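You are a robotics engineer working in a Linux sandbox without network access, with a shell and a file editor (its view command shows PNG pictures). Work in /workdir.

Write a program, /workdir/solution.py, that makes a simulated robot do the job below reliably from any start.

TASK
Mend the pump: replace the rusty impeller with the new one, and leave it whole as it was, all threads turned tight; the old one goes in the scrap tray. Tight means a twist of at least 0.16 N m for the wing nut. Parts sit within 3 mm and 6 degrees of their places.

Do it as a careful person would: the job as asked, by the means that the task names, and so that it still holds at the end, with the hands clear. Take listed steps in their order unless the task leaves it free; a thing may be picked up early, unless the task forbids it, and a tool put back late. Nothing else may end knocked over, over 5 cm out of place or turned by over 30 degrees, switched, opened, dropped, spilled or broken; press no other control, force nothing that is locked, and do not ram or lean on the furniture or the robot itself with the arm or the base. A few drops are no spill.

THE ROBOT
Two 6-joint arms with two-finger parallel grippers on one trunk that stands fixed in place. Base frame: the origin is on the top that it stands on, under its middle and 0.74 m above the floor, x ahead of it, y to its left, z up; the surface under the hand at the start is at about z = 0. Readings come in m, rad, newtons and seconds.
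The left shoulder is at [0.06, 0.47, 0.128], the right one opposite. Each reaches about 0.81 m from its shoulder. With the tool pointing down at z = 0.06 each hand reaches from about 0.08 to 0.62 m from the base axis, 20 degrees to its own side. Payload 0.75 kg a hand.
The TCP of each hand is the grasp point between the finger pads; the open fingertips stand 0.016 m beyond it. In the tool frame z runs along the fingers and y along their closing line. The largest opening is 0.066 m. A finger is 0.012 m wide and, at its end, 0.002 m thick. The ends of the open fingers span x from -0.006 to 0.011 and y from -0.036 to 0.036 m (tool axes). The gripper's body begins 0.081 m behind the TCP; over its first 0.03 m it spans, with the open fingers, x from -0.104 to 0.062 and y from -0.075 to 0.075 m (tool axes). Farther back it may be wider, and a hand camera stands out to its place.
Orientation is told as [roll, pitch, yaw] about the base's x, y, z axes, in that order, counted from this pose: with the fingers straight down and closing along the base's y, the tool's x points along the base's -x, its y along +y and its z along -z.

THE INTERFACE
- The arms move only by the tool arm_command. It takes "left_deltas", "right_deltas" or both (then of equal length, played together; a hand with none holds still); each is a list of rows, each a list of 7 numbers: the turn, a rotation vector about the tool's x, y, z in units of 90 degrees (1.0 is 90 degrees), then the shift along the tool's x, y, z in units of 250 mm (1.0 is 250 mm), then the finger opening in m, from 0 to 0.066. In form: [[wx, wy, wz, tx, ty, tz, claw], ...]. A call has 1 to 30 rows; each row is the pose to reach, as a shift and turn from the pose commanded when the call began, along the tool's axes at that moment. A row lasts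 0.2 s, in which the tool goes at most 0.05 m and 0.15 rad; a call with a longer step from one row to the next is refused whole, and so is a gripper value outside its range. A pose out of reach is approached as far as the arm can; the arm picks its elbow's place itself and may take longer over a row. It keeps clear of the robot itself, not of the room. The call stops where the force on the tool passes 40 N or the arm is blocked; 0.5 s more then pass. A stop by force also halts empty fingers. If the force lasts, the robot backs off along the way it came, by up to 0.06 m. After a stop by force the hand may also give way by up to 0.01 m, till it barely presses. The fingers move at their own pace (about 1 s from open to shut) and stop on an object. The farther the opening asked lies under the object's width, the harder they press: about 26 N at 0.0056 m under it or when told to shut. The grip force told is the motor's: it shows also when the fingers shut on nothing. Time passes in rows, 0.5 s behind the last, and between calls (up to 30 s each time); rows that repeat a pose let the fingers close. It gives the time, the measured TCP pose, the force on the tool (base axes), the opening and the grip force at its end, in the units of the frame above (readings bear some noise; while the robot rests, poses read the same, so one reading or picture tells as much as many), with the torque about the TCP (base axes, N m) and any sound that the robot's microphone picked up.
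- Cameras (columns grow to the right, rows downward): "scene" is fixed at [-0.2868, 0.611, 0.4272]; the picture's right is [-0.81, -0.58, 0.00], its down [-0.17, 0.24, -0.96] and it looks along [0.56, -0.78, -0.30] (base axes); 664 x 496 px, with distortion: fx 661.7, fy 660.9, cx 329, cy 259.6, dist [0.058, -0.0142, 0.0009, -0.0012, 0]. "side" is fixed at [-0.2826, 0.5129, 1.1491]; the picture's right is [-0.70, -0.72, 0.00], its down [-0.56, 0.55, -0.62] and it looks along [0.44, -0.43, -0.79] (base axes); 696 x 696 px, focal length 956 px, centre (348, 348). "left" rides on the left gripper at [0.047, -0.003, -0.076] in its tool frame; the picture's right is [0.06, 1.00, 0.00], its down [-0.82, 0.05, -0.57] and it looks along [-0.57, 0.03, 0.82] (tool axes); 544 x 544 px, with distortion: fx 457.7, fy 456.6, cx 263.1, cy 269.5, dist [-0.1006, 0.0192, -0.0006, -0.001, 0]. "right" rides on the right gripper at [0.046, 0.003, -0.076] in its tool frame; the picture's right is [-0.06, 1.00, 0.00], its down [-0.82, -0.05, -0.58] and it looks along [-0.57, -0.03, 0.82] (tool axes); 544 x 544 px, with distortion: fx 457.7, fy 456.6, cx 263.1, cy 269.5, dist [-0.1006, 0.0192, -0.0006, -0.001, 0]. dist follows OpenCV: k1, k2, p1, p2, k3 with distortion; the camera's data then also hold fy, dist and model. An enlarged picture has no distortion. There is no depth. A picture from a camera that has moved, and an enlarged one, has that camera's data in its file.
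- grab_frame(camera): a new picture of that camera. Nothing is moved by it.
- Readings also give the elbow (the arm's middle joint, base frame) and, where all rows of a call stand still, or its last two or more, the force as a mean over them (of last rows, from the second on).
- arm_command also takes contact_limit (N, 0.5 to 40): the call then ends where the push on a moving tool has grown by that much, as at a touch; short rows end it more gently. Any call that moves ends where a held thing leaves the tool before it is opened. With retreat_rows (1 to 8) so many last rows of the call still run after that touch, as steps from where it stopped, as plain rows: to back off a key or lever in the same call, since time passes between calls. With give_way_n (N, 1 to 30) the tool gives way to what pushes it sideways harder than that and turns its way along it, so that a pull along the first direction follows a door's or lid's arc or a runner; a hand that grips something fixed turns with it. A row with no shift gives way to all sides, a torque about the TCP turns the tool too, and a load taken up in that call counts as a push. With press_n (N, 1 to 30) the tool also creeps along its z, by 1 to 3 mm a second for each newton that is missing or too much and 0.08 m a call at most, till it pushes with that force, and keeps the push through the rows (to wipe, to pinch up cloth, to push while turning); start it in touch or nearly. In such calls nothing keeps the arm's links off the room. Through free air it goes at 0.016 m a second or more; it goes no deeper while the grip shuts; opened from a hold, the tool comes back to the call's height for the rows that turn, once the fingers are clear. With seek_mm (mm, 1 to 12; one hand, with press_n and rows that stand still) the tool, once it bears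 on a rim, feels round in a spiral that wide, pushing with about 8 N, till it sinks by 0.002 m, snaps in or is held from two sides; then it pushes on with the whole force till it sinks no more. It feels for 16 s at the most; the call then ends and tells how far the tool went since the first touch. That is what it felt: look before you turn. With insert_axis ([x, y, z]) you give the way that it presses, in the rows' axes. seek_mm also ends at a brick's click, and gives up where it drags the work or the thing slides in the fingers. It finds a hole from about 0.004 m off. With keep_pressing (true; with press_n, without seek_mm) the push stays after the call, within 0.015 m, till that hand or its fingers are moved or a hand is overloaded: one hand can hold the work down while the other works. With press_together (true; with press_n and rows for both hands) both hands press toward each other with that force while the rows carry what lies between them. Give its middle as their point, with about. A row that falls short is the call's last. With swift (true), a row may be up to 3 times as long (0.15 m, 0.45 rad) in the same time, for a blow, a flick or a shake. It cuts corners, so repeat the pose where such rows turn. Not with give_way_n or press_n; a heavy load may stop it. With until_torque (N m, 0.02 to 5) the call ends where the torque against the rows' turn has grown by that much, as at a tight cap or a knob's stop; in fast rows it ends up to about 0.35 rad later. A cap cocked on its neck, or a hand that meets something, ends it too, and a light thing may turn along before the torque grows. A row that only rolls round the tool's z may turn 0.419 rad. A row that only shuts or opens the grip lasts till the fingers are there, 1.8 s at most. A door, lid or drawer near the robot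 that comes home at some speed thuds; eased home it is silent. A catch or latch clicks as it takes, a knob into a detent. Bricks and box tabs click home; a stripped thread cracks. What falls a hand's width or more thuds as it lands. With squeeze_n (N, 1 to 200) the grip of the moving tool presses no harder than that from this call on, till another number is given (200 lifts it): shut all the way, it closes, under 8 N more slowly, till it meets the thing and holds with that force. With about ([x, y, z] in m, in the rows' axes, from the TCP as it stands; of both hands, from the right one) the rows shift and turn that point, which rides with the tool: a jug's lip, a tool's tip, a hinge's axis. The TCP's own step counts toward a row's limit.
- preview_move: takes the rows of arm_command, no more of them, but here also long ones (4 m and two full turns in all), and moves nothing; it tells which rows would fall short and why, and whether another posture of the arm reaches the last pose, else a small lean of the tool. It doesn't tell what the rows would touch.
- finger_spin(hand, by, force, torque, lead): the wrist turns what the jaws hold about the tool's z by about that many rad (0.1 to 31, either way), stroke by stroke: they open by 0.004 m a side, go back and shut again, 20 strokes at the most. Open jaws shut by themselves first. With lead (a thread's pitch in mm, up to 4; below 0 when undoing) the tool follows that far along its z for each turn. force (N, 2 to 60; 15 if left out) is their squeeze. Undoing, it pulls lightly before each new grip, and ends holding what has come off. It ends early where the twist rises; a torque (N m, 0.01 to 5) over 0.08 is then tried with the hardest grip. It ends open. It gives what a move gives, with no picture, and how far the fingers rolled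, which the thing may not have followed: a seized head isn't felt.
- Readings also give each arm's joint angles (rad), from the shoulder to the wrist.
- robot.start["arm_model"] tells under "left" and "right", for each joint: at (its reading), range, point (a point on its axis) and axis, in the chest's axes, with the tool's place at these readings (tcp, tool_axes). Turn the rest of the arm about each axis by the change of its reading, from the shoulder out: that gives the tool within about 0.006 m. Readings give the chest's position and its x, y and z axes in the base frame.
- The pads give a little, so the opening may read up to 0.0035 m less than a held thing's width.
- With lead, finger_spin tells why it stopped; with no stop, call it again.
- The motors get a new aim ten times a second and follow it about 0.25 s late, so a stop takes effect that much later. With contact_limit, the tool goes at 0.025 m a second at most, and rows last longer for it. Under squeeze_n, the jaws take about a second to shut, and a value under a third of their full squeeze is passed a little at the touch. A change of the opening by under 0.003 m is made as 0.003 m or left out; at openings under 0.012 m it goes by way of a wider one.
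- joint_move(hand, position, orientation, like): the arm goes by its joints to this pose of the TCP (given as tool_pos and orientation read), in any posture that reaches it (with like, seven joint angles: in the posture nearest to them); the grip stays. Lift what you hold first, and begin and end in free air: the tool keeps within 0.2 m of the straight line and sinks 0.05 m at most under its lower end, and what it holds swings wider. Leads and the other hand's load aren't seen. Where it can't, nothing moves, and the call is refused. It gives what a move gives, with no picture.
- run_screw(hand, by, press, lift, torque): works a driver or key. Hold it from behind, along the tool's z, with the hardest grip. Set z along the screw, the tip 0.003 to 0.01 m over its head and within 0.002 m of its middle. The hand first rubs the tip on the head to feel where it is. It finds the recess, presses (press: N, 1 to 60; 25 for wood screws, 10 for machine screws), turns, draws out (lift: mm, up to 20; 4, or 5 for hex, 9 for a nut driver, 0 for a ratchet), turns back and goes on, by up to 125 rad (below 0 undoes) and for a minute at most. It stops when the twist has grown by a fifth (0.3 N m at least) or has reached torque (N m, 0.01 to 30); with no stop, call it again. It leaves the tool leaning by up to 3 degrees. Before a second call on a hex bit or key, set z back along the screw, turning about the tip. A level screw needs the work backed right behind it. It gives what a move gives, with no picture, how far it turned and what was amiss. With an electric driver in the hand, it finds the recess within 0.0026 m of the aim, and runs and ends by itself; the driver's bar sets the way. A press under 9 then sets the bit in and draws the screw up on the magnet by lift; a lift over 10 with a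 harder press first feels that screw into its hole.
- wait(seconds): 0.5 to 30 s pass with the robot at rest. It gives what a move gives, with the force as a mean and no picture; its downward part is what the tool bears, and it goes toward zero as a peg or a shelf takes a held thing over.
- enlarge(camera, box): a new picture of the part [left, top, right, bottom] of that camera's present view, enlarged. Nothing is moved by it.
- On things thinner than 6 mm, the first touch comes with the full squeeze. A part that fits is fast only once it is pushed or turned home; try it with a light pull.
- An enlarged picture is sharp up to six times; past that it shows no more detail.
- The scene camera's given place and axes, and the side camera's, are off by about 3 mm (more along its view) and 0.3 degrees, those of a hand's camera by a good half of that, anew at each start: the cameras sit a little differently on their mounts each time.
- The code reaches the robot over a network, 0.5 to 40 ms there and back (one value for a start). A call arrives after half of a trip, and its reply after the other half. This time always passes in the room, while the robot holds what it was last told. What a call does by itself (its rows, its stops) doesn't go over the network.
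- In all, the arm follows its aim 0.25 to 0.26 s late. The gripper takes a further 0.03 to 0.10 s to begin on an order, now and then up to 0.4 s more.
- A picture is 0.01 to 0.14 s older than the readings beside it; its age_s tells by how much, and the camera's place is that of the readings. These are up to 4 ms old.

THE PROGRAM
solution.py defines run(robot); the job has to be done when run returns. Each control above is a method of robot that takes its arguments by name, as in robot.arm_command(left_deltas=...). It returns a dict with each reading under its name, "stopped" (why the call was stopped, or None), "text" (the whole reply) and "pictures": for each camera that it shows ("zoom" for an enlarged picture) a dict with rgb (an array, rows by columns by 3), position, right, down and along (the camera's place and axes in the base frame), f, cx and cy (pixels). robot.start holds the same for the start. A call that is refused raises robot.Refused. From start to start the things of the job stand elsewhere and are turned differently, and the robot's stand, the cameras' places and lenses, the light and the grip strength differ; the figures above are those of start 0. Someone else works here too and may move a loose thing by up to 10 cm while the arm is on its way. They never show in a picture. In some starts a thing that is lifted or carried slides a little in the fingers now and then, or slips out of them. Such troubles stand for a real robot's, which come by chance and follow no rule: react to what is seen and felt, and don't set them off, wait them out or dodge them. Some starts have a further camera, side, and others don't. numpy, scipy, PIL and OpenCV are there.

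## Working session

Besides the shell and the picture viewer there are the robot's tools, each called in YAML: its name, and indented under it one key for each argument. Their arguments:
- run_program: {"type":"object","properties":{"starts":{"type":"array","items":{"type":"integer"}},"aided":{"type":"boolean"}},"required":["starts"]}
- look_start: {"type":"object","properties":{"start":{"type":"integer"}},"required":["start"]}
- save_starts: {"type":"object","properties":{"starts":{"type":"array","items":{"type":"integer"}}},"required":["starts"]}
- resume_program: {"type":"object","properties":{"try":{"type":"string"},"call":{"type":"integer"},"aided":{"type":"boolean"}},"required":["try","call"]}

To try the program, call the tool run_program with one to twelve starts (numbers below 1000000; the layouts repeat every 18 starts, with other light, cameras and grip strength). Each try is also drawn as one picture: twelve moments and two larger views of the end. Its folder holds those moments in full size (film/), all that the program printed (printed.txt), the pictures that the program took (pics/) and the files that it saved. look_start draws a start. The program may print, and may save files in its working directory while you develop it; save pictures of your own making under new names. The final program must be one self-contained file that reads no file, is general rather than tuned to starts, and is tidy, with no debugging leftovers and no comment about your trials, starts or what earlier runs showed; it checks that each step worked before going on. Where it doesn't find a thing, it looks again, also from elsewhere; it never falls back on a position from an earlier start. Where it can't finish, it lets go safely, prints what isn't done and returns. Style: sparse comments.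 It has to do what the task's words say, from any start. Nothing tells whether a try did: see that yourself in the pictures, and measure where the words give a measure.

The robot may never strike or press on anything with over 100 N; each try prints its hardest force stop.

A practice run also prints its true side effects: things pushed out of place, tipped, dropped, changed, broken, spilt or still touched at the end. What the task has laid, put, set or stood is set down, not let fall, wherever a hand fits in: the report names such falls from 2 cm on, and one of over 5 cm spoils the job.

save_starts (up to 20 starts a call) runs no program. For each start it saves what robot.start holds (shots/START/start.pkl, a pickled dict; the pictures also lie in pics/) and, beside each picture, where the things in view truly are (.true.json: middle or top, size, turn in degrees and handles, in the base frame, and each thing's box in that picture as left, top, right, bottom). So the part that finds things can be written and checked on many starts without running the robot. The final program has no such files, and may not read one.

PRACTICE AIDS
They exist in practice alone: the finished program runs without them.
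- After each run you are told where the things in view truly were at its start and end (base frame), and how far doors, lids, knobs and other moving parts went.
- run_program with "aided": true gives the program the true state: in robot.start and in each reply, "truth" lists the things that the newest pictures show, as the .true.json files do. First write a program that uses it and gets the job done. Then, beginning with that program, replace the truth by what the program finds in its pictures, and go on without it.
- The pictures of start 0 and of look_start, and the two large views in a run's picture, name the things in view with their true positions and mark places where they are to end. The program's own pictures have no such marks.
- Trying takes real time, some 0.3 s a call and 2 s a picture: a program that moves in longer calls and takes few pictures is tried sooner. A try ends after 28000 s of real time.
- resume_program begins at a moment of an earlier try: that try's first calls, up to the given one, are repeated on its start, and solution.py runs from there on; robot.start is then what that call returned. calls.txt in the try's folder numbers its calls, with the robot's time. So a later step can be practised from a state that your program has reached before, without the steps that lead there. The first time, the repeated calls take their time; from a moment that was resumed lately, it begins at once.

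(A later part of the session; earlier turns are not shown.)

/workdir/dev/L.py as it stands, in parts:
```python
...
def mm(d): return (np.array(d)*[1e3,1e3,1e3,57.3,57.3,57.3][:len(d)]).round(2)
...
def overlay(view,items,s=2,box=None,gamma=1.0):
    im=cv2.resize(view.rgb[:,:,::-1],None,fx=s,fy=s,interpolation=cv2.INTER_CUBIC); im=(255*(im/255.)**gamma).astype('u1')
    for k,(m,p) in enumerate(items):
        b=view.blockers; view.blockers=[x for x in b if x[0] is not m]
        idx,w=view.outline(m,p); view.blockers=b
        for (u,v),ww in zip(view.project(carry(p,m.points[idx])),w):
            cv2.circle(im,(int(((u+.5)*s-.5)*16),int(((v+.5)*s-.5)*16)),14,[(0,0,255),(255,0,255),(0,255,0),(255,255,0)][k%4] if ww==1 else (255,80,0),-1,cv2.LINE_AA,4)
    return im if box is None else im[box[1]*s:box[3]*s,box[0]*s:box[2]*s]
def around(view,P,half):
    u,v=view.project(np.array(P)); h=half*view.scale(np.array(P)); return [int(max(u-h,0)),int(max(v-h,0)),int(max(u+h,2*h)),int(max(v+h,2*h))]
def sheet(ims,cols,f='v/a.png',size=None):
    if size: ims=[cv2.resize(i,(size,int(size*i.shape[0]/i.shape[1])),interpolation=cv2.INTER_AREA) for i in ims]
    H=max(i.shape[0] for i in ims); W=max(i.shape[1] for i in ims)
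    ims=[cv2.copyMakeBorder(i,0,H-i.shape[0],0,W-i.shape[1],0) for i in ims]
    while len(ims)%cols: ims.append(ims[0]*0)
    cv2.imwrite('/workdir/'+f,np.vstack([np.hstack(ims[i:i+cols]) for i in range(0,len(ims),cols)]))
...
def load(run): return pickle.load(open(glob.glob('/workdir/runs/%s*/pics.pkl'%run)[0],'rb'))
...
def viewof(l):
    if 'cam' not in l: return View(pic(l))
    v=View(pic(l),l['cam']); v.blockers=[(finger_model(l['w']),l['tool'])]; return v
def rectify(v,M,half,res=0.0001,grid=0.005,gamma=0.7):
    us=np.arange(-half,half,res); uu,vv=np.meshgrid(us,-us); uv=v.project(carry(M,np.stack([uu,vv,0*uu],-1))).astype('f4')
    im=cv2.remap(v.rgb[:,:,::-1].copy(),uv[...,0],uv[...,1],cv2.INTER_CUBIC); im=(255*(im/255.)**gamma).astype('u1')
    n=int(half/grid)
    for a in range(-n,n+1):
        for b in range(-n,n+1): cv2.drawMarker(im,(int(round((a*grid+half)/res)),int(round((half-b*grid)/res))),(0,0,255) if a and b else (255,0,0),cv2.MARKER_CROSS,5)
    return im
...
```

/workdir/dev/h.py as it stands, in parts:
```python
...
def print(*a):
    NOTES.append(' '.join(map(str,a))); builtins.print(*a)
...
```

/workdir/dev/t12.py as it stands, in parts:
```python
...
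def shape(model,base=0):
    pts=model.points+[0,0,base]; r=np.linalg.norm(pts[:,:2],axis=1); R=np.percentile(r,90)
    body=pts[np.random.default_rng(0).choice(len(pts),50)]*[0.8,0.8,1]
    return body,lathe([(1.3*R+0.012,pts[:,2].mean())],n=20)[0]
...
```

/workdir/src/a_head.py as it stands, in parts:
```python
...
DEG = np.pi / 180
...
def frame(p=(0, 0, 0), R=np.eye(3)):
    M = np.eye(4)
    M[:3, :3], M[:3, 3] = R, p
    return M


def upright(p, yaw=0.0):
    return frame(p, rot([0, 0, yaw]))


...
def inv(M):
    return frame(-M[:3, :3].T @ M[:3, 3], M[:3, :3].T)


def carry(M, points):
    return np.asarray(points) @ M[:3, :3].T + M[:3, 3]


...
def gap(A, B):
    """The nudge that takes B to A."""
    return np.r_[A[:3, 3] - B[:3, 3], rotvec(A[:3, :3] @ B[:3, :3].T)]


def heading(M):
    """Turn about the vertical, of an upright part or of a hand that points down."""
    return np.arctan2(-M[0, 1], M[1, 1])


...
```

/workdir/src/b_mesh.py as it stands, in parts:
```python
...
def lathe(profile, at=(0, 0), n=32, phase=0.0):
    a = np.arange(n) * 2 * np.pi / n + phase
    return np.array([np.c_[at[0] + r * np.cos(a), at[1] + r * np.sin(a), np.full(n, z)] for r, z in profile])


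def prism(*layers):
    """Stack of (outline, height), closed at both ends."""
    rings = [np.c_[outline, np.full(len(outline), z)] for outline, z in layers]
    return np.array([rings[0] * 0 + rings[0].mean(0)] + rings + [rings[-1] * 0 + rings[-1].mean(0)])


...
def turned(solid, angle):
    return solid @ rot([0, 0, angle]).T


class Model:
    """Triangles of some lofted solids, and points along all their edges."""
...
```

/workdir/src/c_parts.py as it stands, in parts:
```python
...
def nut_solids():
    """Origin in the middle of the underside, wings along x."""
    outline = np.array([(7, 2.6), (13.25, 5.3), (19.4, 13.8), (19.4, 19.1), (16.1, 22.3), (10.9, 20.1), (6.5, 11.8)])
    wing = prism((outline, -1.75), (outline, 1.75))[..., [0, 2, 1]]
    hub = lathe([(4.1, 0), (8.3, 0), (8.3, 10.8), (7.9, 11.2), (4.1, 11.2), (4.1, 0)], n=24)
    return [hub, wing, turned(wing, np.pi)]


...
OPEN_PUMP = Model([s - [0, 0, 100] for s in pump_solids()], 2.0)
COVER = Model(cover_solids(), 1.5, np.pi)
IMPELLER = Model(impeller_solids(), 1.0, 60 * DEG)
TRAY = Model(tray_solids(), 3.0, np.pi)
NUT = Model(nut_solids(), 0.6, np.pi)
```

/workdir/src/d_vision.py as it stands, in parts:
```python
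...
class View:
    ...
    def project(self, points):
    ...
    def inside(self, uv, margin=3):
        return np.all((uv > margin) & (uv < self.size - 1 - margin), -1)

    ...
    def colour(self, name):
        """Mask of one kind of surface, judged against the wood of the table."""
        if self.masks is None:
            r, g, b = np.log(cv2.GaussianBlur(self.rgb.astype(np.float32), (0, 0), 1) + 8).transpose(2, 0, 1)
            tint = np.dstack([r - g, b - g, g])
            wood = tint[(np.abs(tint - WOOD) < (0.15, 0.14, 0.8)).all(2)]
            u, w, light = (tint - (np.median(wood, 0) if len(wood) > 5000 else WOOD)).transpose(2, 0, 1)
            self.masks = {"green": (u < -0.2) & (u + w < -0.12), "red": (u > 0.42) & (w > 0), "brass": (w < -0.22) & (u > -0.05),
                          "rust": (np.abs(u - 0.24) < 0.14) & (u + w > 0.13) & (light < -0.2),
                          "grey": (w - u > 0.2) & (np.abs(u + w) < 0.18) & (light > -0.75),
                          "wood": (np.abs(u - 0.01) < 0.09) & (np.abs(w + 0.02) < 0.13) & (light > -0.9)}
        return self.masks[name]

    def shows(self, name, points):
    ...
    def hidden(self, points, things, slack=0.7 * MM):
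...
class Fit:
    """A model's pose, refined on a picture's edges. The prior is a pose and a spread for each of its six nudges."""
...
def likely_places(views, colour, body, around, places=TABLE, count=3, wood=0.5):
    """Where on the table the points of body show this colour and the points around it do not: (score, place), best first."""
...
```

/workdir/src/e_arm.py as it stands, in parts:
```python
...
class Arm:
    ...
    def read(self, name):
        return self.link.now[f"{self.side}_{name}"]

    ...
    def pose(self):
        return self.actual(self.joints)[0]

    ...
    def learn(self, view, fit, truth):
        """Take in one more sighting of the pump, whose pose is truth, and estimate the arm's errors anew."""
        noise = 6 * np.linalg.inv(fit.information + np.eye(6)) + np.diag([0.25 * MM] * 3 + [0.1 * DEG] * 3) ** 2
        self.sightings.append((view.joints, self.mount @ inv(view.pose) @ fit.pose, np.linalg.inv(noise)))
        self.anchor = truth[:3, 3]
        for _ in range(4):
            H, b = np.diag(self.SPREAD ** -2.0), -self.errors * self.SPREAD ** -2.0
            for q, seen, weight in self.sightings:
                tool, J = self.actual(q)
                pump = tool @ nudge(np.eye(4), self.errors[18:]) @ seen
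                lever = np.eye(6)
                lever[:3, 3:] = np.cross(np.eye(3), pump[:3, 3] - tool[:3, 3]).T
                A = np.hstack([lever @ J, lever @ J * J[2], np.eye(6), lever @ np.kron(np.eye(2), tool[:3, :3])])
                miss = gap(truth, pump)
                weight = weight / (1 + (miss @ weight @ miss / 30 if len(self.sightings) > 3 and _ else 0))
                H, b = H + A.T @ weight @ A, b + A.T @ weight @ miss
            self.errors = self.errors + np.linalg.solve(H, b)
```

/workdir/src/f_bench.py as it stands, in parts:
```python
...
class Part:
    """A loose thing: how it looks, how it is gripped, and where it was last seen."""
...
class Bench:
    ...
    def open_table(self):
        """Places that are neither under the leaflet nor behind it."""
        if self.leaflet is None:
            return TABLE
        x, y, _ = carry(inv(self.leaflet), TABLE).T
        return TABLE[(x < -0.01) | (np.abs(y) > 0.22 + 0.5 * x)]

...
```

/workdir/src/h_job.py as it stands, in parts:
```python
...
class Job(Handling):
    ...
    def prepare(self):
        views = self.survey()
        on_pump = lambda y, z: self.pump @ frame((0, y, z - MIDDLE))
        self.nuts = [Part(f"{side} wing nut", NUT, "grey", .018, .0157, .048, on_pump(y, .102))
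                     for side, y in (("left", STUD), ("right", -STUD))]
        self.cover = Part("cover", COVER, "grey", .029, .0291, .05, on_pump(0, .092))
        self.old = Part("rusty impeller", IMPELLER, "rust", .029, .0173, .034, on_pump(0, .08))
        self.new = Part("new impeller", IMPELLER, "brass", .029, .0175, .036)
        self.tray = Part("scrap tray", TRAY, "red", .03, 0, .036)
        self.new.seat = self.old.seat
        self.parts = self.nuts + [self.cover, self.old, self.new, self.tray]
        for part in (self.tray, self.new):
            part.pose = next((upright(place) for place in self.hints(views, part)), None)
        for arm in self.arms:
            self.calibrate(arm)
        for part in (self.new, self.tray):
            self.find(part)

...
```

```bash
cd /workdir; for i in 0 1 2 3 5 6 7; do echo "--- $i"; sed -n '/==== s6/,/==== s8/p' runs/034_start$i/notes.txt | grep "grip\|stud\|TROU" | sed 's/wing nut//; s/share [0-9.]*//' | cut -c1-130; done
```

```text
--- 0
[525] grip left  score 0.37  [-0.3 -0.2  0.2 -0.5  0.3  0. ] | true [-0.  -1.8  1.1  0.3  0.6 -0.7] tilt 0
[527] grip left  score 0.36  [ 0.2  0.3 -0.5 -0.1  0.2 -0.1] | true [-0.2  0.2 -0.3  0.1  0.9 -0.1] tilt 0
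[530] grip left  score 0.36  [ 0.1  0.1 -0.1  0.1 -0.1 -0. ] | true [ 0.2  0.4 -0.1 -0.6 -0.1 -0.1] tilt 1
[536] on stud 0.0071 [-0.1 -0.4  7.1  0.3  0.   0.2]
[650] grip right  score 0.48  [-0.5 -0.   0.7  0.   0.3  0.5] | true [-1.6 -0.   0.6  0.   0.2 -0.5] tilt 0
[652] grip right  score 0.41  [-0.1  0.1 -0.1  0.1  0.2  0.1] | true [-0.4 -0.5  1.5  0.2  0.1  0. ] tilt 0
[665] grip right  score 0.42  [-0.1  0.  -0.1  0.1  0.  -0. ] | true [ 0.1 -0.1  1.5  0.2 -0.4 -0.4] tilt 0
[684] on stud 0.0079 [ 0.  -0.7  7.9 -0.2  0.2  0.1]
--- 1
[513] grip left  score 0.41  [ 0.2  0.1 -1.1  0.1  4.8 -0.1] | true [-0.4 -0.8 -0.8 -7.5  0.3  0.2] tilt 0
[515] grip left  score 0.40  [-0.2 -0.5  1.3  2.7 -3.1  0.1] | true [0.6 0.5 0.8 5.1 2.8 0.1] tilt 4
[528] grip left  score 0.39  [ 0.   0.1 -0.2  0.1 -0.1 -0.1] | true [ 0.6 -0.1 -0.2 -0.2 -0.  -0.1] tilt 1
[537] on stud 0.0075 [ 0.   0.3  7.5  0.4 -0.1 -0.1]
[646] grip right  score 0.42  [-0.7  0.3  0.9 -0.1  0.9 -0.6] | true [-3.9  0.4  1.3 -0.1  1.  -0.3] tilt 0
[648] grip right  score 0.41  [-0.4  0.3 -0.2  0.5  0.7  0. ] | true [-0.2 -0.4  1.1  0.9  0.6  0. ] tilt 1
[656] grip right  score 0.38  [ 0.2 -0.1  0.2  0.1 -0.2  0.1] | true [ 0.3 -0.9  0.9  0.3 -0.2 -0.2] tilt 0
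[662] on stud 0.0090 [ 0.3  0.   9.  -0.5  0.2  0.2]
--- 2
[610] grip left  score 0.40  [-0.1 -0.1  0.3 -0.3  0.   0. ] | true [-0.5 -0.4  0.7  0.3  0.  -0.2] tilt 0
[612] grip left  score 0.39  [-0.  -0.3  0.3 -1.   0.2  0.2] | true [ 0.1 -0.4  0.6  0.3 -2.3  0.1] tilt 1
[625] grip left  score 0.39  [-0.   0.1 -0.   0.3  0.2 -0. ] | true [-0.3 -0.4  0.4 -0.1  0.4 -0.1] tilt 1
[631] grip left  score 0.40  [ 0.1  0.  -0.1  0.  -0.1  0. ] | true [-0.3 -0.1  0.8  0.3 -1.2  0. ] tilt 1
[638] on stud 0.0080 [-0.6 -0.5  8.   0.2  0.1 -0. ]
[746] grip right  score 0.43  [ 0.4 -0.5 -0.8  0.5  0.5  0.5] | true [ 0.2  0.4 -0.4  0.4  0.4  0.3] tilt 0
[749] grip right  score 0.39  [-0.1  0.4 -0.   1.4  0.4 -0.1] | true [0.5 0.1 0.7 1.9 0.1 0.4] tilt 1
[756] grip right  score 0.38  [ 0.3 -0.6  0.9 -0.7  0.2 -0.1] | true [ 0.4 -0.2  1.1 -0.5 -0.1  0.3] tilt 1
[767] on stud 0.0084 [ 0.1 -0.3  8.4  0.1  0.1  0.1]
--- 3
[425] grip left  score 0.40  [-0.3 -0.3 -0.8 -2.8  4.   0.2] | true [-0.7 -2.5 -0.4 -6.1 -4.3  0.4] tilt 0
[427] grip left  score 0.39  [-0.4 -0.5  1.6  2.9 -2.9 -0.2] | true [ 0.5 -0.2  1.3  4.8  4.1  0.3] tilt 5
[430] grip left  score 0.35  [-0.  -0.1  0.3  0.5 -0.6  0. ] | true [-0.3 -0.5  1.5 -0.8 -0.9 -0.5] tilt 1
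[436] on stud 0.0086 [ 0.  -0.5  8.6  0.2 -0.2 -0.2]
[547] grip right  score 0.43  [ 0.5  0.1  0.3 -0.1 -1.8 -0.2] | true [-1.9  0.   0.7  0.  -2.   0. ] tilt 0
[549] grip right  score 0.39  [ 0.1 -0.1  0.1 -1.3 -1.1  0. ] | true [ 0.6  0.1  0.9 -0.9 -1.5  0.1] tilt 2
[567] on stud 0.0083 [ 0.5 -0.6  8.3  0.  -0.1 -0.1]
--- 5
[534] grip left  score 0.44  [-0.6 -0.6  1.4 -0.9  0.4  0.1] | true [-0.5 -2.   1.6 -0.6 -1.7  0.3] tilt 1
[536] grip left  score 0.40  [ 0.3  0.2 -0.1 -0.1 -0.3  0.1] | true [-0.1 -0.9  1.5  1.  -0.5  0.5] tilt 1
[549] grip left  score 0.44  [-0.1 -0.1  0.2  0.2 -0.1  0. ] | true [-1.  -0.5  1.3  0.   0.3  0.2] tilt 1
[557] on stud 0.0090 [-0.3 -1.   9.  -0.   0.3  0.2]
[670] grip right  score 0.41  [-0.3  0.6  0.8  0.5  0.1 -0. ] | true [-0.8  0.4  1.   0.5 -0.   0.5] tilt 0
[673] grip right  score 0.37  [0.1 0.1 0.4 0.5 0.  0.2] | true [ 1.4 -0.6  1.6  0.7 -0.4  0. ] tilt 1
[686] grip right  score 0.39  [ 0.1  0.  -0.1 -0.  -0.3 -0.2] | true [ 1.6 -0.3  1.4  0.1 -0.5  0. ] tilt 0
[695] on stud 0.0086 [ 0.3 -0.7  8.6 -0.6  0.1 -0.1]
--- 6
[496] grip left  score 0.43  [-0.2  0.2  1.   0.2 -0.2 -0. ] | true [-0.9 -2.3  1.   0.4 -0.1  0.1] tilt 1
[498] grip left  score 0.37  [-0.  -0.2  0.3 -0.5  0.   0.2] | true [-0.6 -0.3  1.3  0.1 -1.   0.2] tilt 0
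[508] grip left  score 0.38  [ 0.1  0.   0.   0.1 -0.4  0. ] | true [-0.5 -0.3  0.3 -0.8 -0.4 -0.2] tilt 0
[513] on stud 0.0086 [-0.4 -0.5  8.6  0.4  0.1  0.3]
[629] grip right  score 0.41  [-0.  -0.1 -1.9  1.3  5.4 -0.6] | true [-2.9  0.3 -1.5  1.6  5.3  0.2] tilt 0
[631] grip right  score 0.33  [ 1.4 -1.5  2.8  2.2  2.4  0.2] | true [ 0.1 -0.8  1.2  2.6  2.2  0.6] tilt 5
[644] grip right  score 0.32  [ 0.2 -0.5  0.6 -0.6  0.2 -0.1] | true [ 1.2 -1.6  2.  -0.2 -0.   0.1] tilt 2
[659] on stud 0.0122 [ 2.4 -1.  12.2 -0.6 -0.6  0.1]
[662] TROUBLE screw on the right  the right wing nut does not catch
[664] grip right  score 0.37  [-0.8  1.2 -2.   2.2  2.1  1.5] | true [-0.1 -0.   0.1  2.6  1.7  0.6] tilt 4
[677] grip right  score 0.38  [-0.1  0.2 -0.2  0.7  0.4  0. ] | true [-0.1 -0.3 -0.2  0.8  0.4  0.6] tilt 1
[693] on stud 0.0074 [-0.   0.2  7.4 -0.6 -0.1  0.2]
--- 7
[531] grip left  score 0.37  [-0.4  0.7  0.9  0.3 -0.7 -0.8] | true [0.2 1.8 1.4 1.2 0.6 0.3] tilt 0
[533] grip left  score 0.37  [-0.1 -0.2  0.3 -0.4  0.2  0. ] | true [ 0.1 -0.6  0.9 -0.2 -1.1  0.2] tilt 1
[546] grip left  score 0.35  [ 0.1  0.1 -0.1  0.  -0.2 -0. ] | true [ 0.4  0.7  0.9  0.6 -0.3  0.3] tilt 1
[567] on stud 0.0087 [-0.3 -0.4  8.7  0.2  0.1 -0.2]
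[671] grip right  score 0.45  [-1.  -0.1  0.8  0.4  0.6  0. ] | true [-4.9  0.7  1.3  0.6  0.6  0.4] tilt 0
[673] grip right  score 0.38  [ 0.1  0.1 -1.   0.4 -0.2  0. ] | true [ 0.5 -1.1  1.   0.6 -0.3  0.3] tilt 1
[686] grip right  score 0.39  [-0.   0.1 -0.2 -0.1 -0.1  0. ] | true [ 0.1 -0.8  0.3  0.2 -0.6 -0.3] tilt 0
[695] on stud 0.0078 [ 0.1 -0.8  7.8 -0.3 -0.4  0.1]
```

```bash
cd /workdir; cat > dev/t2.py <<'E'
exec(open('/workdir/dev/L.py').read())
ims=[]
for run,ns in (('034_start6',(629,631,644)),('034_start1',(513,))):
  L,k=load(run)
  for l in L:
    if l['n'] in ns:
        v=viewof(l); f=[x for x in l['fits'] if x[0]=='grip'][0]
        b=around(v,f[2][:3,3]+[0,0,.01],0.026)
        tool=l['tool']; R=np.abs(tool[:3,:3]); S=np.array([.0012,.0005,.0015,.015,.02,.1]); sp=np.r_[R@S[:3],R@S[3:]]
        prior=upright(f[3][:3,3],heading(f[3]))
        a=Fit(v,NUT,prior,prior,sp)
        print(l['n'],f[4],mm(gap(f[2],prior)),a.score,mm(gap(a.pose,prior)))
        ims+=[overlay(v,[(NUT,f[2])],3,b),overlay(v,[(NUT,a.pose)],3,b)]
sheet(ims[::2]+ims[1::2],4,size=480)
E
python3 dev/t2.py
```

```text
629 0.41148513112242546 [-0.03 -0.13 -1.89  1.59  5.32 -0.61] 0.3909919057472928 [-0.26  0.02 -0.46 -0.04  0.56 -0.28]
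631 0.33395565683162975 [ 1.38 -1.53  2.76  2.58  2.19  0.2 ] 0.32266398737068225 [-0.07  0.02 -0.06  0.54  0.09 -0.08]
644 0.32414356997480387 [ 0.18 -0.46  0.65 -0.24 -0.05 -0.06] 0.30528531398637887 [ 0.02 -0.1   0.33  0.33 -0.01 -0.04]
513 0.4071574417138514 [ 0.21  0.08 -1.06  0.22  4.76 -0.07] 0.40583322127013394 [-0.13 -0.02  0.27  0.38 -0.01 -0.21]
```

View /workdir/v/a.png

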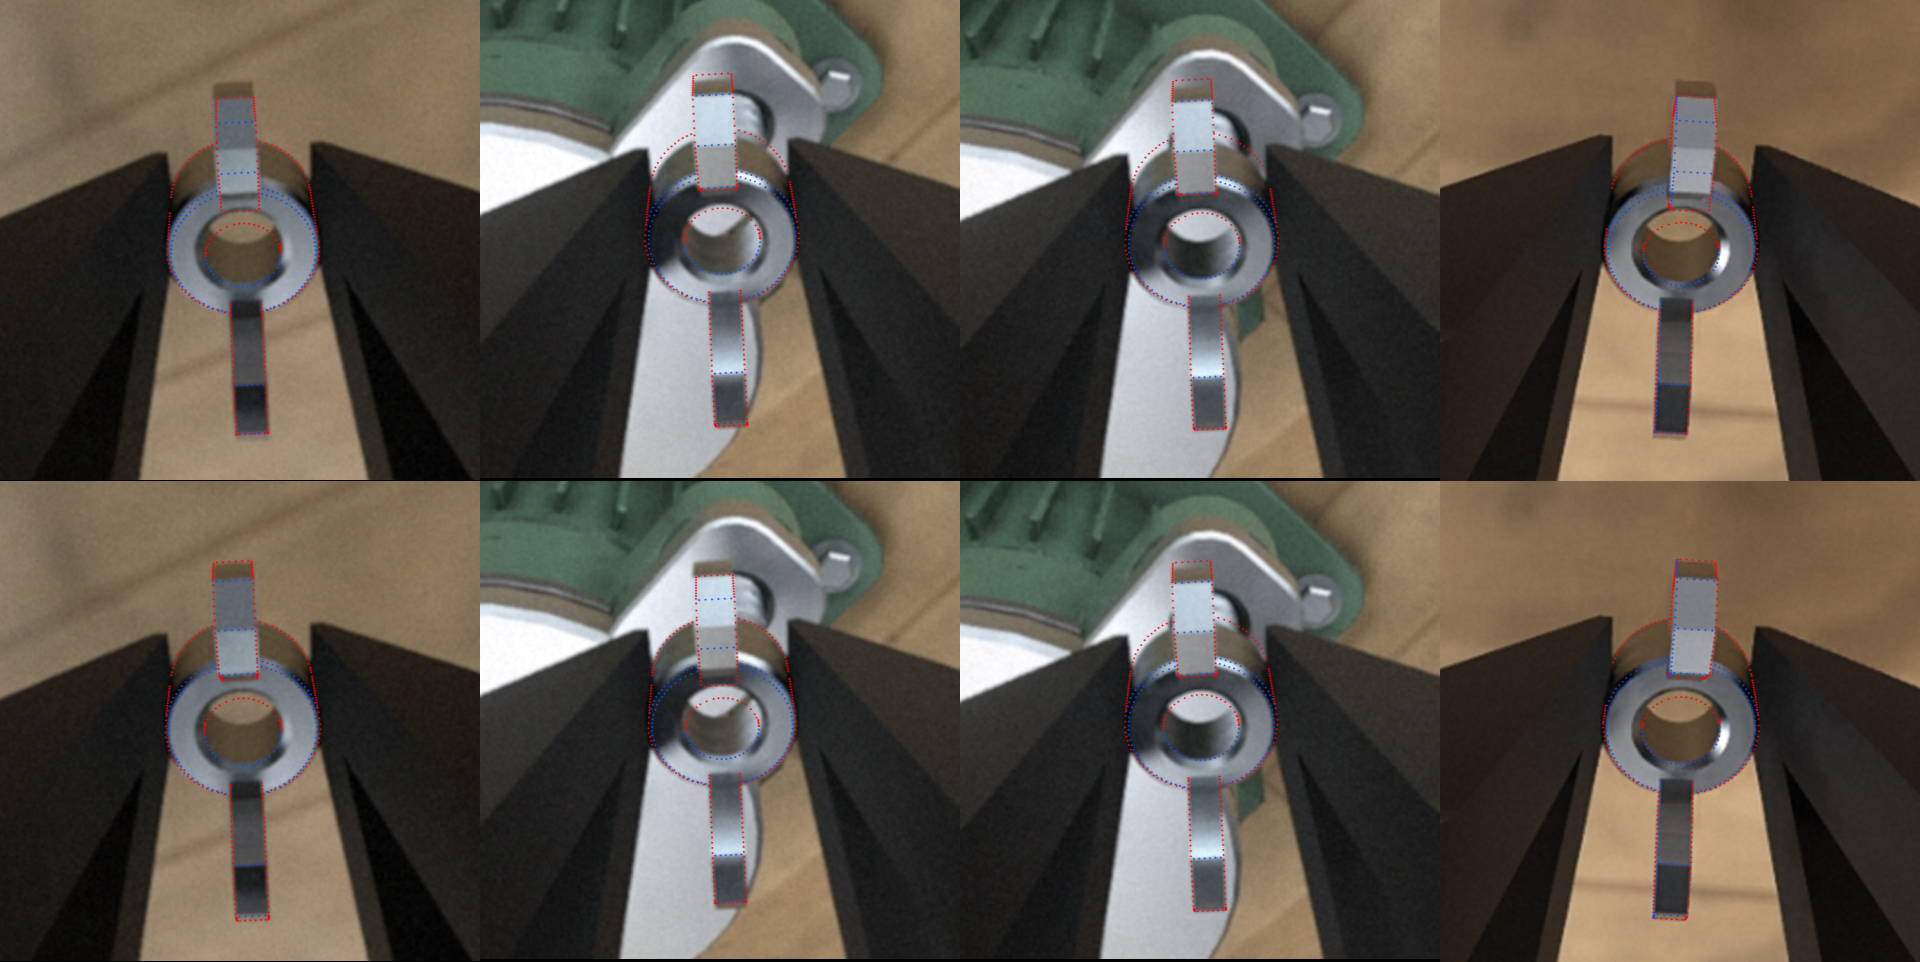

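```bash
cd /workdir; cat > dev/t2.py <<'E'
exec(open('/workdir/dev/L.py').read())
ims=[]
for run,ns in (('034_start6',(629,)),('034_start1',(513,))):
  L,k=load(run)
  for l in L:
    if l['n'] in ns:
        v=viewof(l); f=[x for x in l['fits'] if x[0]=='grip'][0]
        tool=l['tool']; R=np.abs(tool[:3,:3]); S=np.array([.0012,.0005,.0015,.015,.02,.1]); sp=np.r_[R@S[:3],R@S[3:]]
        prior=upright(f[3][:3,3],heading(f[3]))
        a=Fit(v,NUT,prior,prior,sp)
        print(mm(carry(inv(a.pose),v.pose[:3,3])))
        ims+=[rectify(v,a.pose@frame((0,0,z)),0.012,0.00005,0.002,0.8) for z in (0.0112,0.0)]
sheet(ims,4,size=480)
E
python3 dev/t2.py
```

```text
[-45.93   1.06  96.17]
[-45.22  -3.75  93.63]
```

View /workdir/v/a.png

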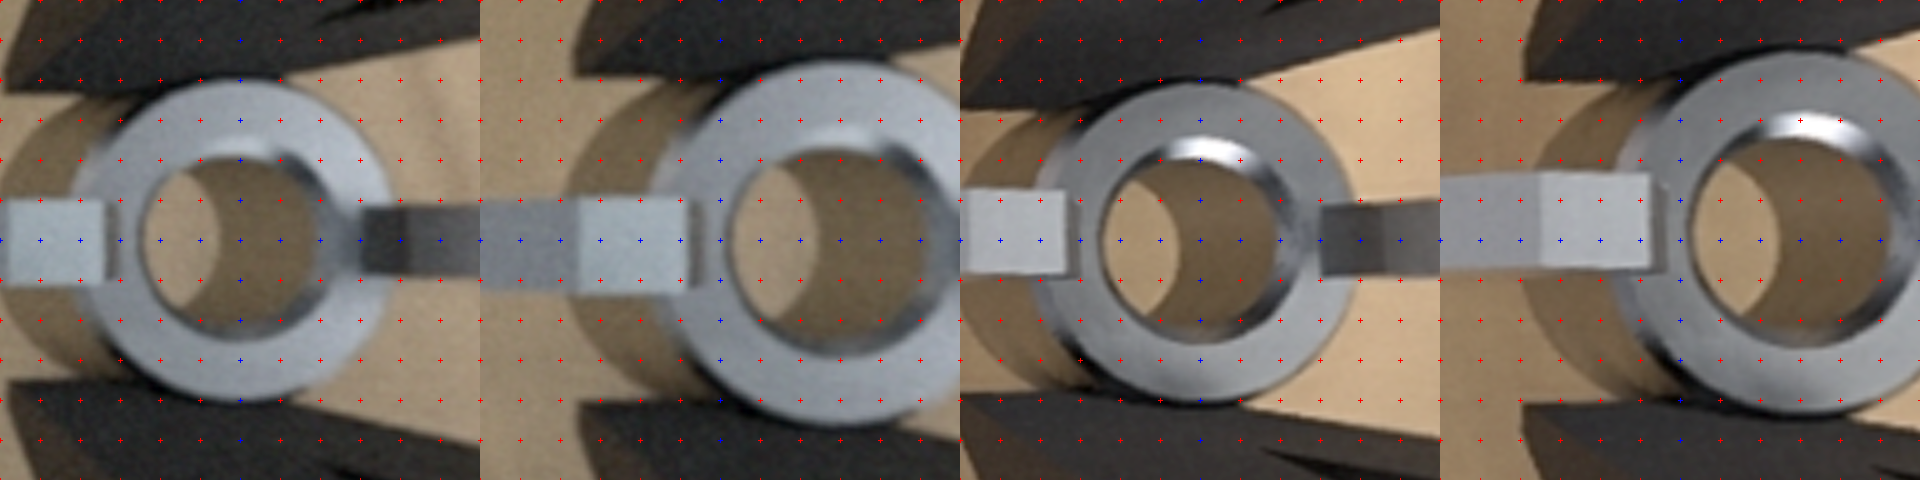

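```bash
cd /workdir; cat > dev/t3.py <<'E'
exec(open('/workdir/dev/L.py').read())
data=[]
for s in range(8):
  L,k=load('034_start%d'%s)
  for l in L:
    f=[x for x in l.get('fits',[]) if x[0]=='grip' and 'nut' in x[1]]
    if f and len(data)<200: data.append((s,l['n'],viewof(l),l['tool'],f[0]))
data=data[::3]
def build(p):
    outline = np.array([(7, 2.6), (13.25, 5.3), (p['wx'], p['wz0']), (p['wx'], p['wz1']), (p['tx'], p['tz']), (p['ix'], p['iz']), (p['rx'], p['rz'])])
    wing = prism((outline, -p['t']), (outline, p['t']))[..., [0, 2, 1]]
    r,R,h,c,e,b=p['r'],p['R'],p['h'],p['c'],p['e'],p['b']
    hub = lathe([(r,c),(r+c,0),(R-b,0),(R,b),(R,h-e),(R-e,h),(r+c,h),(r,h-c),(r,c)], n=24)
    return Model([hub, wing, turned(wing, np.pi)],0.6,np.pi)
P=dict(wx=19.4,wz0=13.8,wz1=19.1,tx=16.1,tz=22.3,ix=10.9,iz=20.1,rx=6.5,rz=11.8,t=1.75,r=4.3,R=8.3,h=11.2,c=0.9,e=0.6,b=0.8)
def ev(M,starts=None):
    out=[]
    for i,(s,n,v,tool,f) in enumerate(data):
        R=np.abs(tool[:3,:3]); S=np.array([.002,.0007,.002,.015,.015,.1]); sp=np.r_[R@S[:3],R@S[3:]]
        prior=upright(f[2][:3,3],heading(f[2]))
        out.append(Fit(v,M,prior,prior,sp) if starts is None else Fit(v,M,starts[i].pose,prior,sp,(2,1.5,1.5)))
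    return out
t=time.time(); print(len(data),np.mean([f.score for f in ev(NUT)])); base=ev(build(P)); print(np.mean([f.score for f in base]),time.time()-t)
best=np.mean([f.score for f in ev(build(P),base)])
for it in range(2):
  for key in ('r','c','e','b','R','t','wz0','wz1','tx','ix','iz','rx','rz','h'):
    for d in (0.2,-0.2):
        while True:
            Q=dict(P); Q[key]=round(Q[key]+d*(0.5 if key in 'rRt' else 1),2)
            if Q[key]<=0.05: break
            sc=np.mean([f.score for f in ev(build(Q),base)])
            if sc>best+0.0007: best,P=sc,Q
            else: break
  base=ev(build(P)); best=np.mean([f.score for f in ev(build(P),base)]); print(best,P,time.time()-t,flush=True)
E
timeout 570 python3 dev/t3.py
```

```text
28 0.38970592214954963
0.40827499975226145 0.5291376113891602
0.4417083475811808 {'wx': 19.4, 'wz0': 15.0, 'wz1': 19.1, 'tx': 15.9, 'tz': 22.3, 'ix': 10.9, 'iz': 20.1, 'rx': 7.3, 'rz': 11.8, 't': 1.75, 'r': 4.3, 'R': 8.3, 'h': 11.2, 'c': 0.7, 'e': 0.4, 'b': 0.8} 6.940188884735107
0.45321584005783633 {'wx': 19.4, 'wz0': 14.8, 'wz1': 19.1, 'tx': 15.9, 'tz': 22.3, 'ix': 10.9, 'iz': 20.3, 'rx': 7.3, 'rz': 11.8, 't': 1.75, 'r': 4.4, 'R': 8.4, 'h': 11.2, 'c': 0.7, 'e': 0.4, 'b': 0.8} 11.906134128570557
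```

```bash
cd /workdir; python3 - <<'E'
s=open('dev/t3.py').read()
s=s.replace("x[0]=='grip' and 'nut' in x[1]]","x[0] in ('grip','seat','inspect') and 'nut' in x[1] and x[4]>0.35 ]").replace("data=data[::3]","data=data[::2]")
s=s.replace("[(7, 2.6), (13.25, 5.3),","[(7, p['az']), (p['bx'], p['bz']),").replace("(p['rx'], p['rz'])]","(p['rx'], p['rz']),(p['sx'],11)]")
s=s.replace(s[s.index("P=dict("):s.index("def ev")],"P={'wx': 19.4, 'wz0': 14.8, 'wz1': 19.1, 'tx': 15.9, 'tz': 22.3, 'ix': 10.9, 'iz': 20.3, 'rx': 7.6, 'rz': 13, 't': 1.75, 'r': 4.4, 'R': 8.3, 'h': 11.2, 'c': 0.7, 'e': 0.4, 'b': 0.8,'az':2.6,'bx':13.25,'bz':5.3,'sx':6}\n")
s=s.replace("range(2)","range(4)").replace("'rz','h')","'rz','h','az','bx','bz','sx','wx')").replace("(0.2,-0.2)","(0.2,-0.2,0.6,-0.6)")
s+='''
M=build(P); ims=[]
for (s,n,v,tool,f),g in list(zip(data,base))[:48:4]:
    ims.append(overlay(v,[(M,g.pose)],3,around(v,g.pose[:3,3]+[0,0,.011],0.025)))
sheet(ims,6,size=320)
'''
open('dev/t3.py','w').write(s)
E
timeout 570 python3 dev/t3.py
```

```text
57 0.39533395781833597
0.42544588651935095 1.0803568363189697
0.44113487871649726 {'wx': 19.4, 'wz0': 14.8, 'wz1': 19.1, 'tx': 15.9, 'tz': 22.3, 'ix': 10.9, 'iz': 20.3, 'rx': 7.8, 'rz': 13, 't': 1.85, 'r': 4.4, 'R': 8.4, 'h': 11.2, 'c': 0.7, 'e': 0.4, 'b': 0.6, 'az': 2.6, 'bx': 13.25, 'bz': 5.3, 'sx': 7.0} 26.510209321975708
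0.44113487871649726 {'wx': 19.4, 'wz0': 14.8, 'wz1': 19.1, 'tx': 15.9, 'tz': 22.3, 'ix': 10.9, 'iz': 20.3, 'rx': 7.8, 'rz': 13, 't': 1.85, 'r': 4.4, 'R': 8.4, 'h': 11.2, 'c': 0.7, 'e': 0.4, 'b': 0.6, 'az': 2.6, 'bx': 13.25, 'bz': 5.3, 'sx': 7.0} 50.43029999732971
0.44113487871649726 {'wx': 19.4, 'wz0': 14.8, 'wz1': 19.1, 'tx': 15.9, 'tz': 22.3, 'ix': 10.9, 'iz': 20.3, 'rx': 7.8, 'rz': 13, 't': 1.85, 'r': 4.4, 'R': 8.4, 'h': 11.2, 'c': 0.7, 'e': 0.4, 'b': 0.6, 'az': 2.6, 'bx': 13.25, 'bz': 5.3, 'sx': 7.0} 71.3231315612793
0.44113487871649726 {'wx': 19.4, 'wz0': 14.8, 'wz1': 19.1, 'tx': 15.9, 'tz': 22.3, 'ix': 10.9, 'iz': 20.3, 'rx': 7.8, 'rz': 13, 't': 1.85, 'r': 4.4, 'R': 8.4, 'h': 11.2, 'c': 0.7, 'e': 0.4, 'b': 0.6, 'az': 2.6, 'bx': 13.25, 'bz': 5.3, 'sx': 7.0} 90.8917248249054
```

View /workdir/v/a.png

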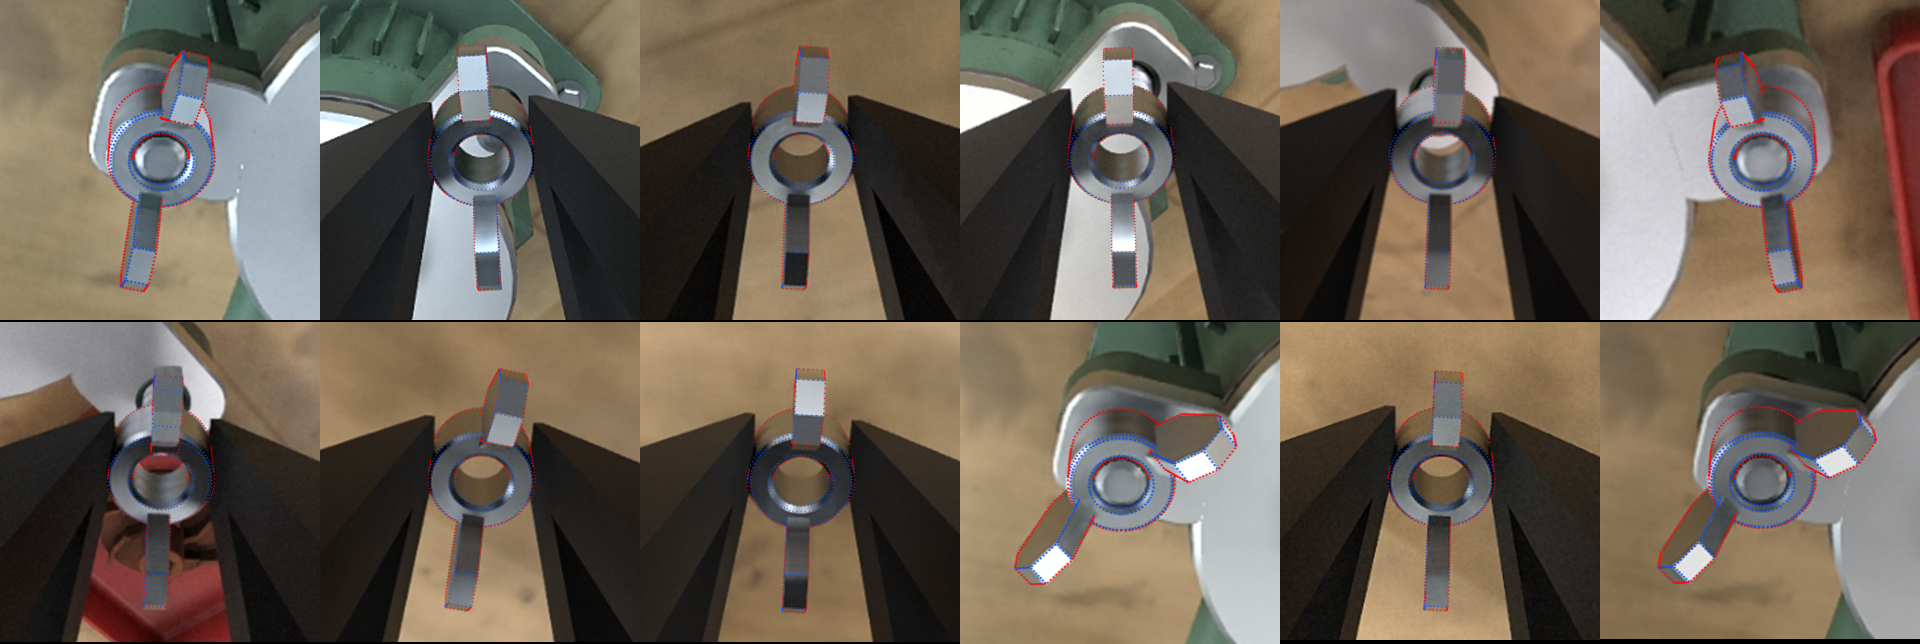

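```bash
cd /workdir; cp -r src src_034; python3 - <<'E'
s=open('src/c_parts.py').read()
a=s.index("    outline = np.array([(7, 2.6)"); b=s.index("    return [hub, wing, turned(wing, np.pi)]")
s=s[:a]+'''    outline = np.array([(7, 2.6), (13.25, 5.3), (19.4, 14.8), (19.4, 19.1), (15.9, 22.3), (10.9, 20.3), (7.8, 13), (7, 11)])
    wing = prism((outline, -1.8), (outline, 1.8))[..., [0, 2, 1]]
    hub = lathe([(6, 0), (7.8, 0), (8.4, 0.6), (8.4, 10.8), (8, 11.2), (5.1, 11.2), (4.4, 10.5), (4.4, 0.7), (5.1, 0), (6, 0)], n=24)
'''+s[b:]
s+='TRUNK = Model([lathe([(0, 0), (58, 0), (58, 130), (0, 130)], n=16)], 20.0)\n'
open('src/c_parts.py','w').write(s)
s=open('src/d_vision.py').read()
s=s.replace('''        return self.masks[name]
''','''            free = self.unexplained()
            self.masks = {name: mask & free for name, mask in self.masks.items()}
        return self.masks[name]

    def unexplained(self):
        """Mask of the pixels that no blocker covers."""
        covered = np.zeros(self.rgb.shape[:2], np.uint8)
        for model, pose in self.blockers:
            corners = carry(pose, model.triangles)
            for triangle in self.project(corners[carry(inv(self.pose), corners)[..., 2].min(1) > 0.02]):
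                cv2.fillConvexPoly(covered, np.round(triangle).astype(np.int32), 1)
        return cv2.dilate(covered, np.ones((13, 13), np.uint8)) == 0
''')
open('src/d_vision.py','w').write(s)
E
cat >> dev/L.py <<'E'
import io
def jobof(k,name):
    class FL: pass
    class U(pickle.Unpickler):
        def persistent_load(s,i): return FL() if i=='link' else globals()[i]
        def find_class(s,m,n): return globals()[n] if n in('Arm','Part') else super().find_class(m,n)
    job=Job.__new__(Job); job.__dict__.update(U(io.BytesIO(k['states'][name][1])).load()[0]); return job
KEYS={'wing nut':(NUT,'grey',.0111),'pump cover':(COVER,'grey',.017),'new impeller':(IMPELLER,'brass',.014),'rusty impeller':(IMPELLER,'rust',.014),'scrap tray':(TRAY,'red',.014)}
def truths(l,k):
    return [(x['name'],upright(np.array(x['centre'])+k['off']-[0,0,KEYS[x['name']][2]],(x['yaw']+(0 if 'tray' in x['name'] else 90))*DEG)) for x in l['truth'] if x['name'] in KEYS and 'centre' in x]
E
cat > dev/t4.py <<'E'
exec(open('/workdir/dev/L.py').read())
res={}; bad=[]
for s in range(8):
  L,k=load('034_start%d'%s); job=jobof(k,'s0')
  for l in L[::1]:
    if 'cam' not in l or l['n']<30: continue
    T=truths(l,k)
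    for i,(name,P) in enumerate(T):
        if P[2,3]>0.006 or (l['held'] and np.linalg.norm(l['tool'][:3,3]-P[:3,3])<0.05): continue
        v=viewof(l); model,col,_=KEYS[name]; part=Part(name,model,col)
        if not v.inside(v.project(P[:3,3]),25): continue
        v.blockers+=[(OPEN_PUMP,job.pump),(TRUNK,np.eye(4))]+[(KEYS[n][0],Q) for j,(n,Q) in enumerate(T) if j!=i]
        if v.hidden(carry(P,part.body),v.blockers).mean()>0.3: continue
        f=likely_places([v],col,part.body,part.around,job.open_table(),4,0.3)
        d=[np.linalg.norm(p[:2]-P[:2,3]) for _,p in f]; ok=[j for j,x in enumerate(d) if x<0.015+.3*part.radius]
        res.setdefault(name,[]).append((ok[0] if ok else 9,d[ok[0]]*1e3 if ok else 0,f[ok[0]][0] if ok else 0,max([sc for j,(sc,_) in enumerate(f) if j not in ok],default=0)))
        if not ok or ok[0]>0:
            im=v.rgb[:,:,::-1].copy(); im[v.colour(col)]=(255,0,255)
            for sc,p in f: u=v.project(p).astype(int); cv2.putText(im,'%.2f'%sc,tuple(u),0,0.8,(0,255,255),2)
            cv2.circle(im,tuple(v.project(P[:3,3]).astype(int)),30,(0,255,0),2); cv2.putText(im,name,(5,25),0,0.8,(255,255,255),2); bad.append(im)
for n,r in res.items():
    r=np.array(r); print(n,len(r),'rank',np.bincount(r[:,0].astype(int)),'err',np.percentile(r[r[:,0]<9,1],[50,90,100]),'score',np.percentile(r[r[:,0]<9,2],[0,10,50]),'false',np.percentile(r[:,3],[50,90,100]))
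print(len(bad)); sheet(bad[::max(len(bad)//15,1)][:15],5,size=380)
E
python3 dev/t4.py
```

```text
new impeller 26 rank [26] err [ 5.35   9.162 19.081] score [0.65  0.878 0.977] false [0. 0. 0.]
scrap tray 40 rank [40] err [10.052 19.471 30.118] score [0.16  0.526 0.678] false [0.277 0.359 0.434]
pump cover 12 rank [12] err [19.602 29.362 29.593] score [0.636 0.656 0.795] false [0.424 0.543 0.59 ]
wing nut 54 rank [42  7  3  2] err [ 5.95  11.283 19.284] score [0.294 0.365 0.532] false [0.    0.681 0.89 ]
rusty impeller 23 rank [ 3  0  0  0  0  0  0  0  0 20] err [0.485 4.041 4.93 ] score [0.96 0.96 0.96] false [0. 0. 0.]
32
```

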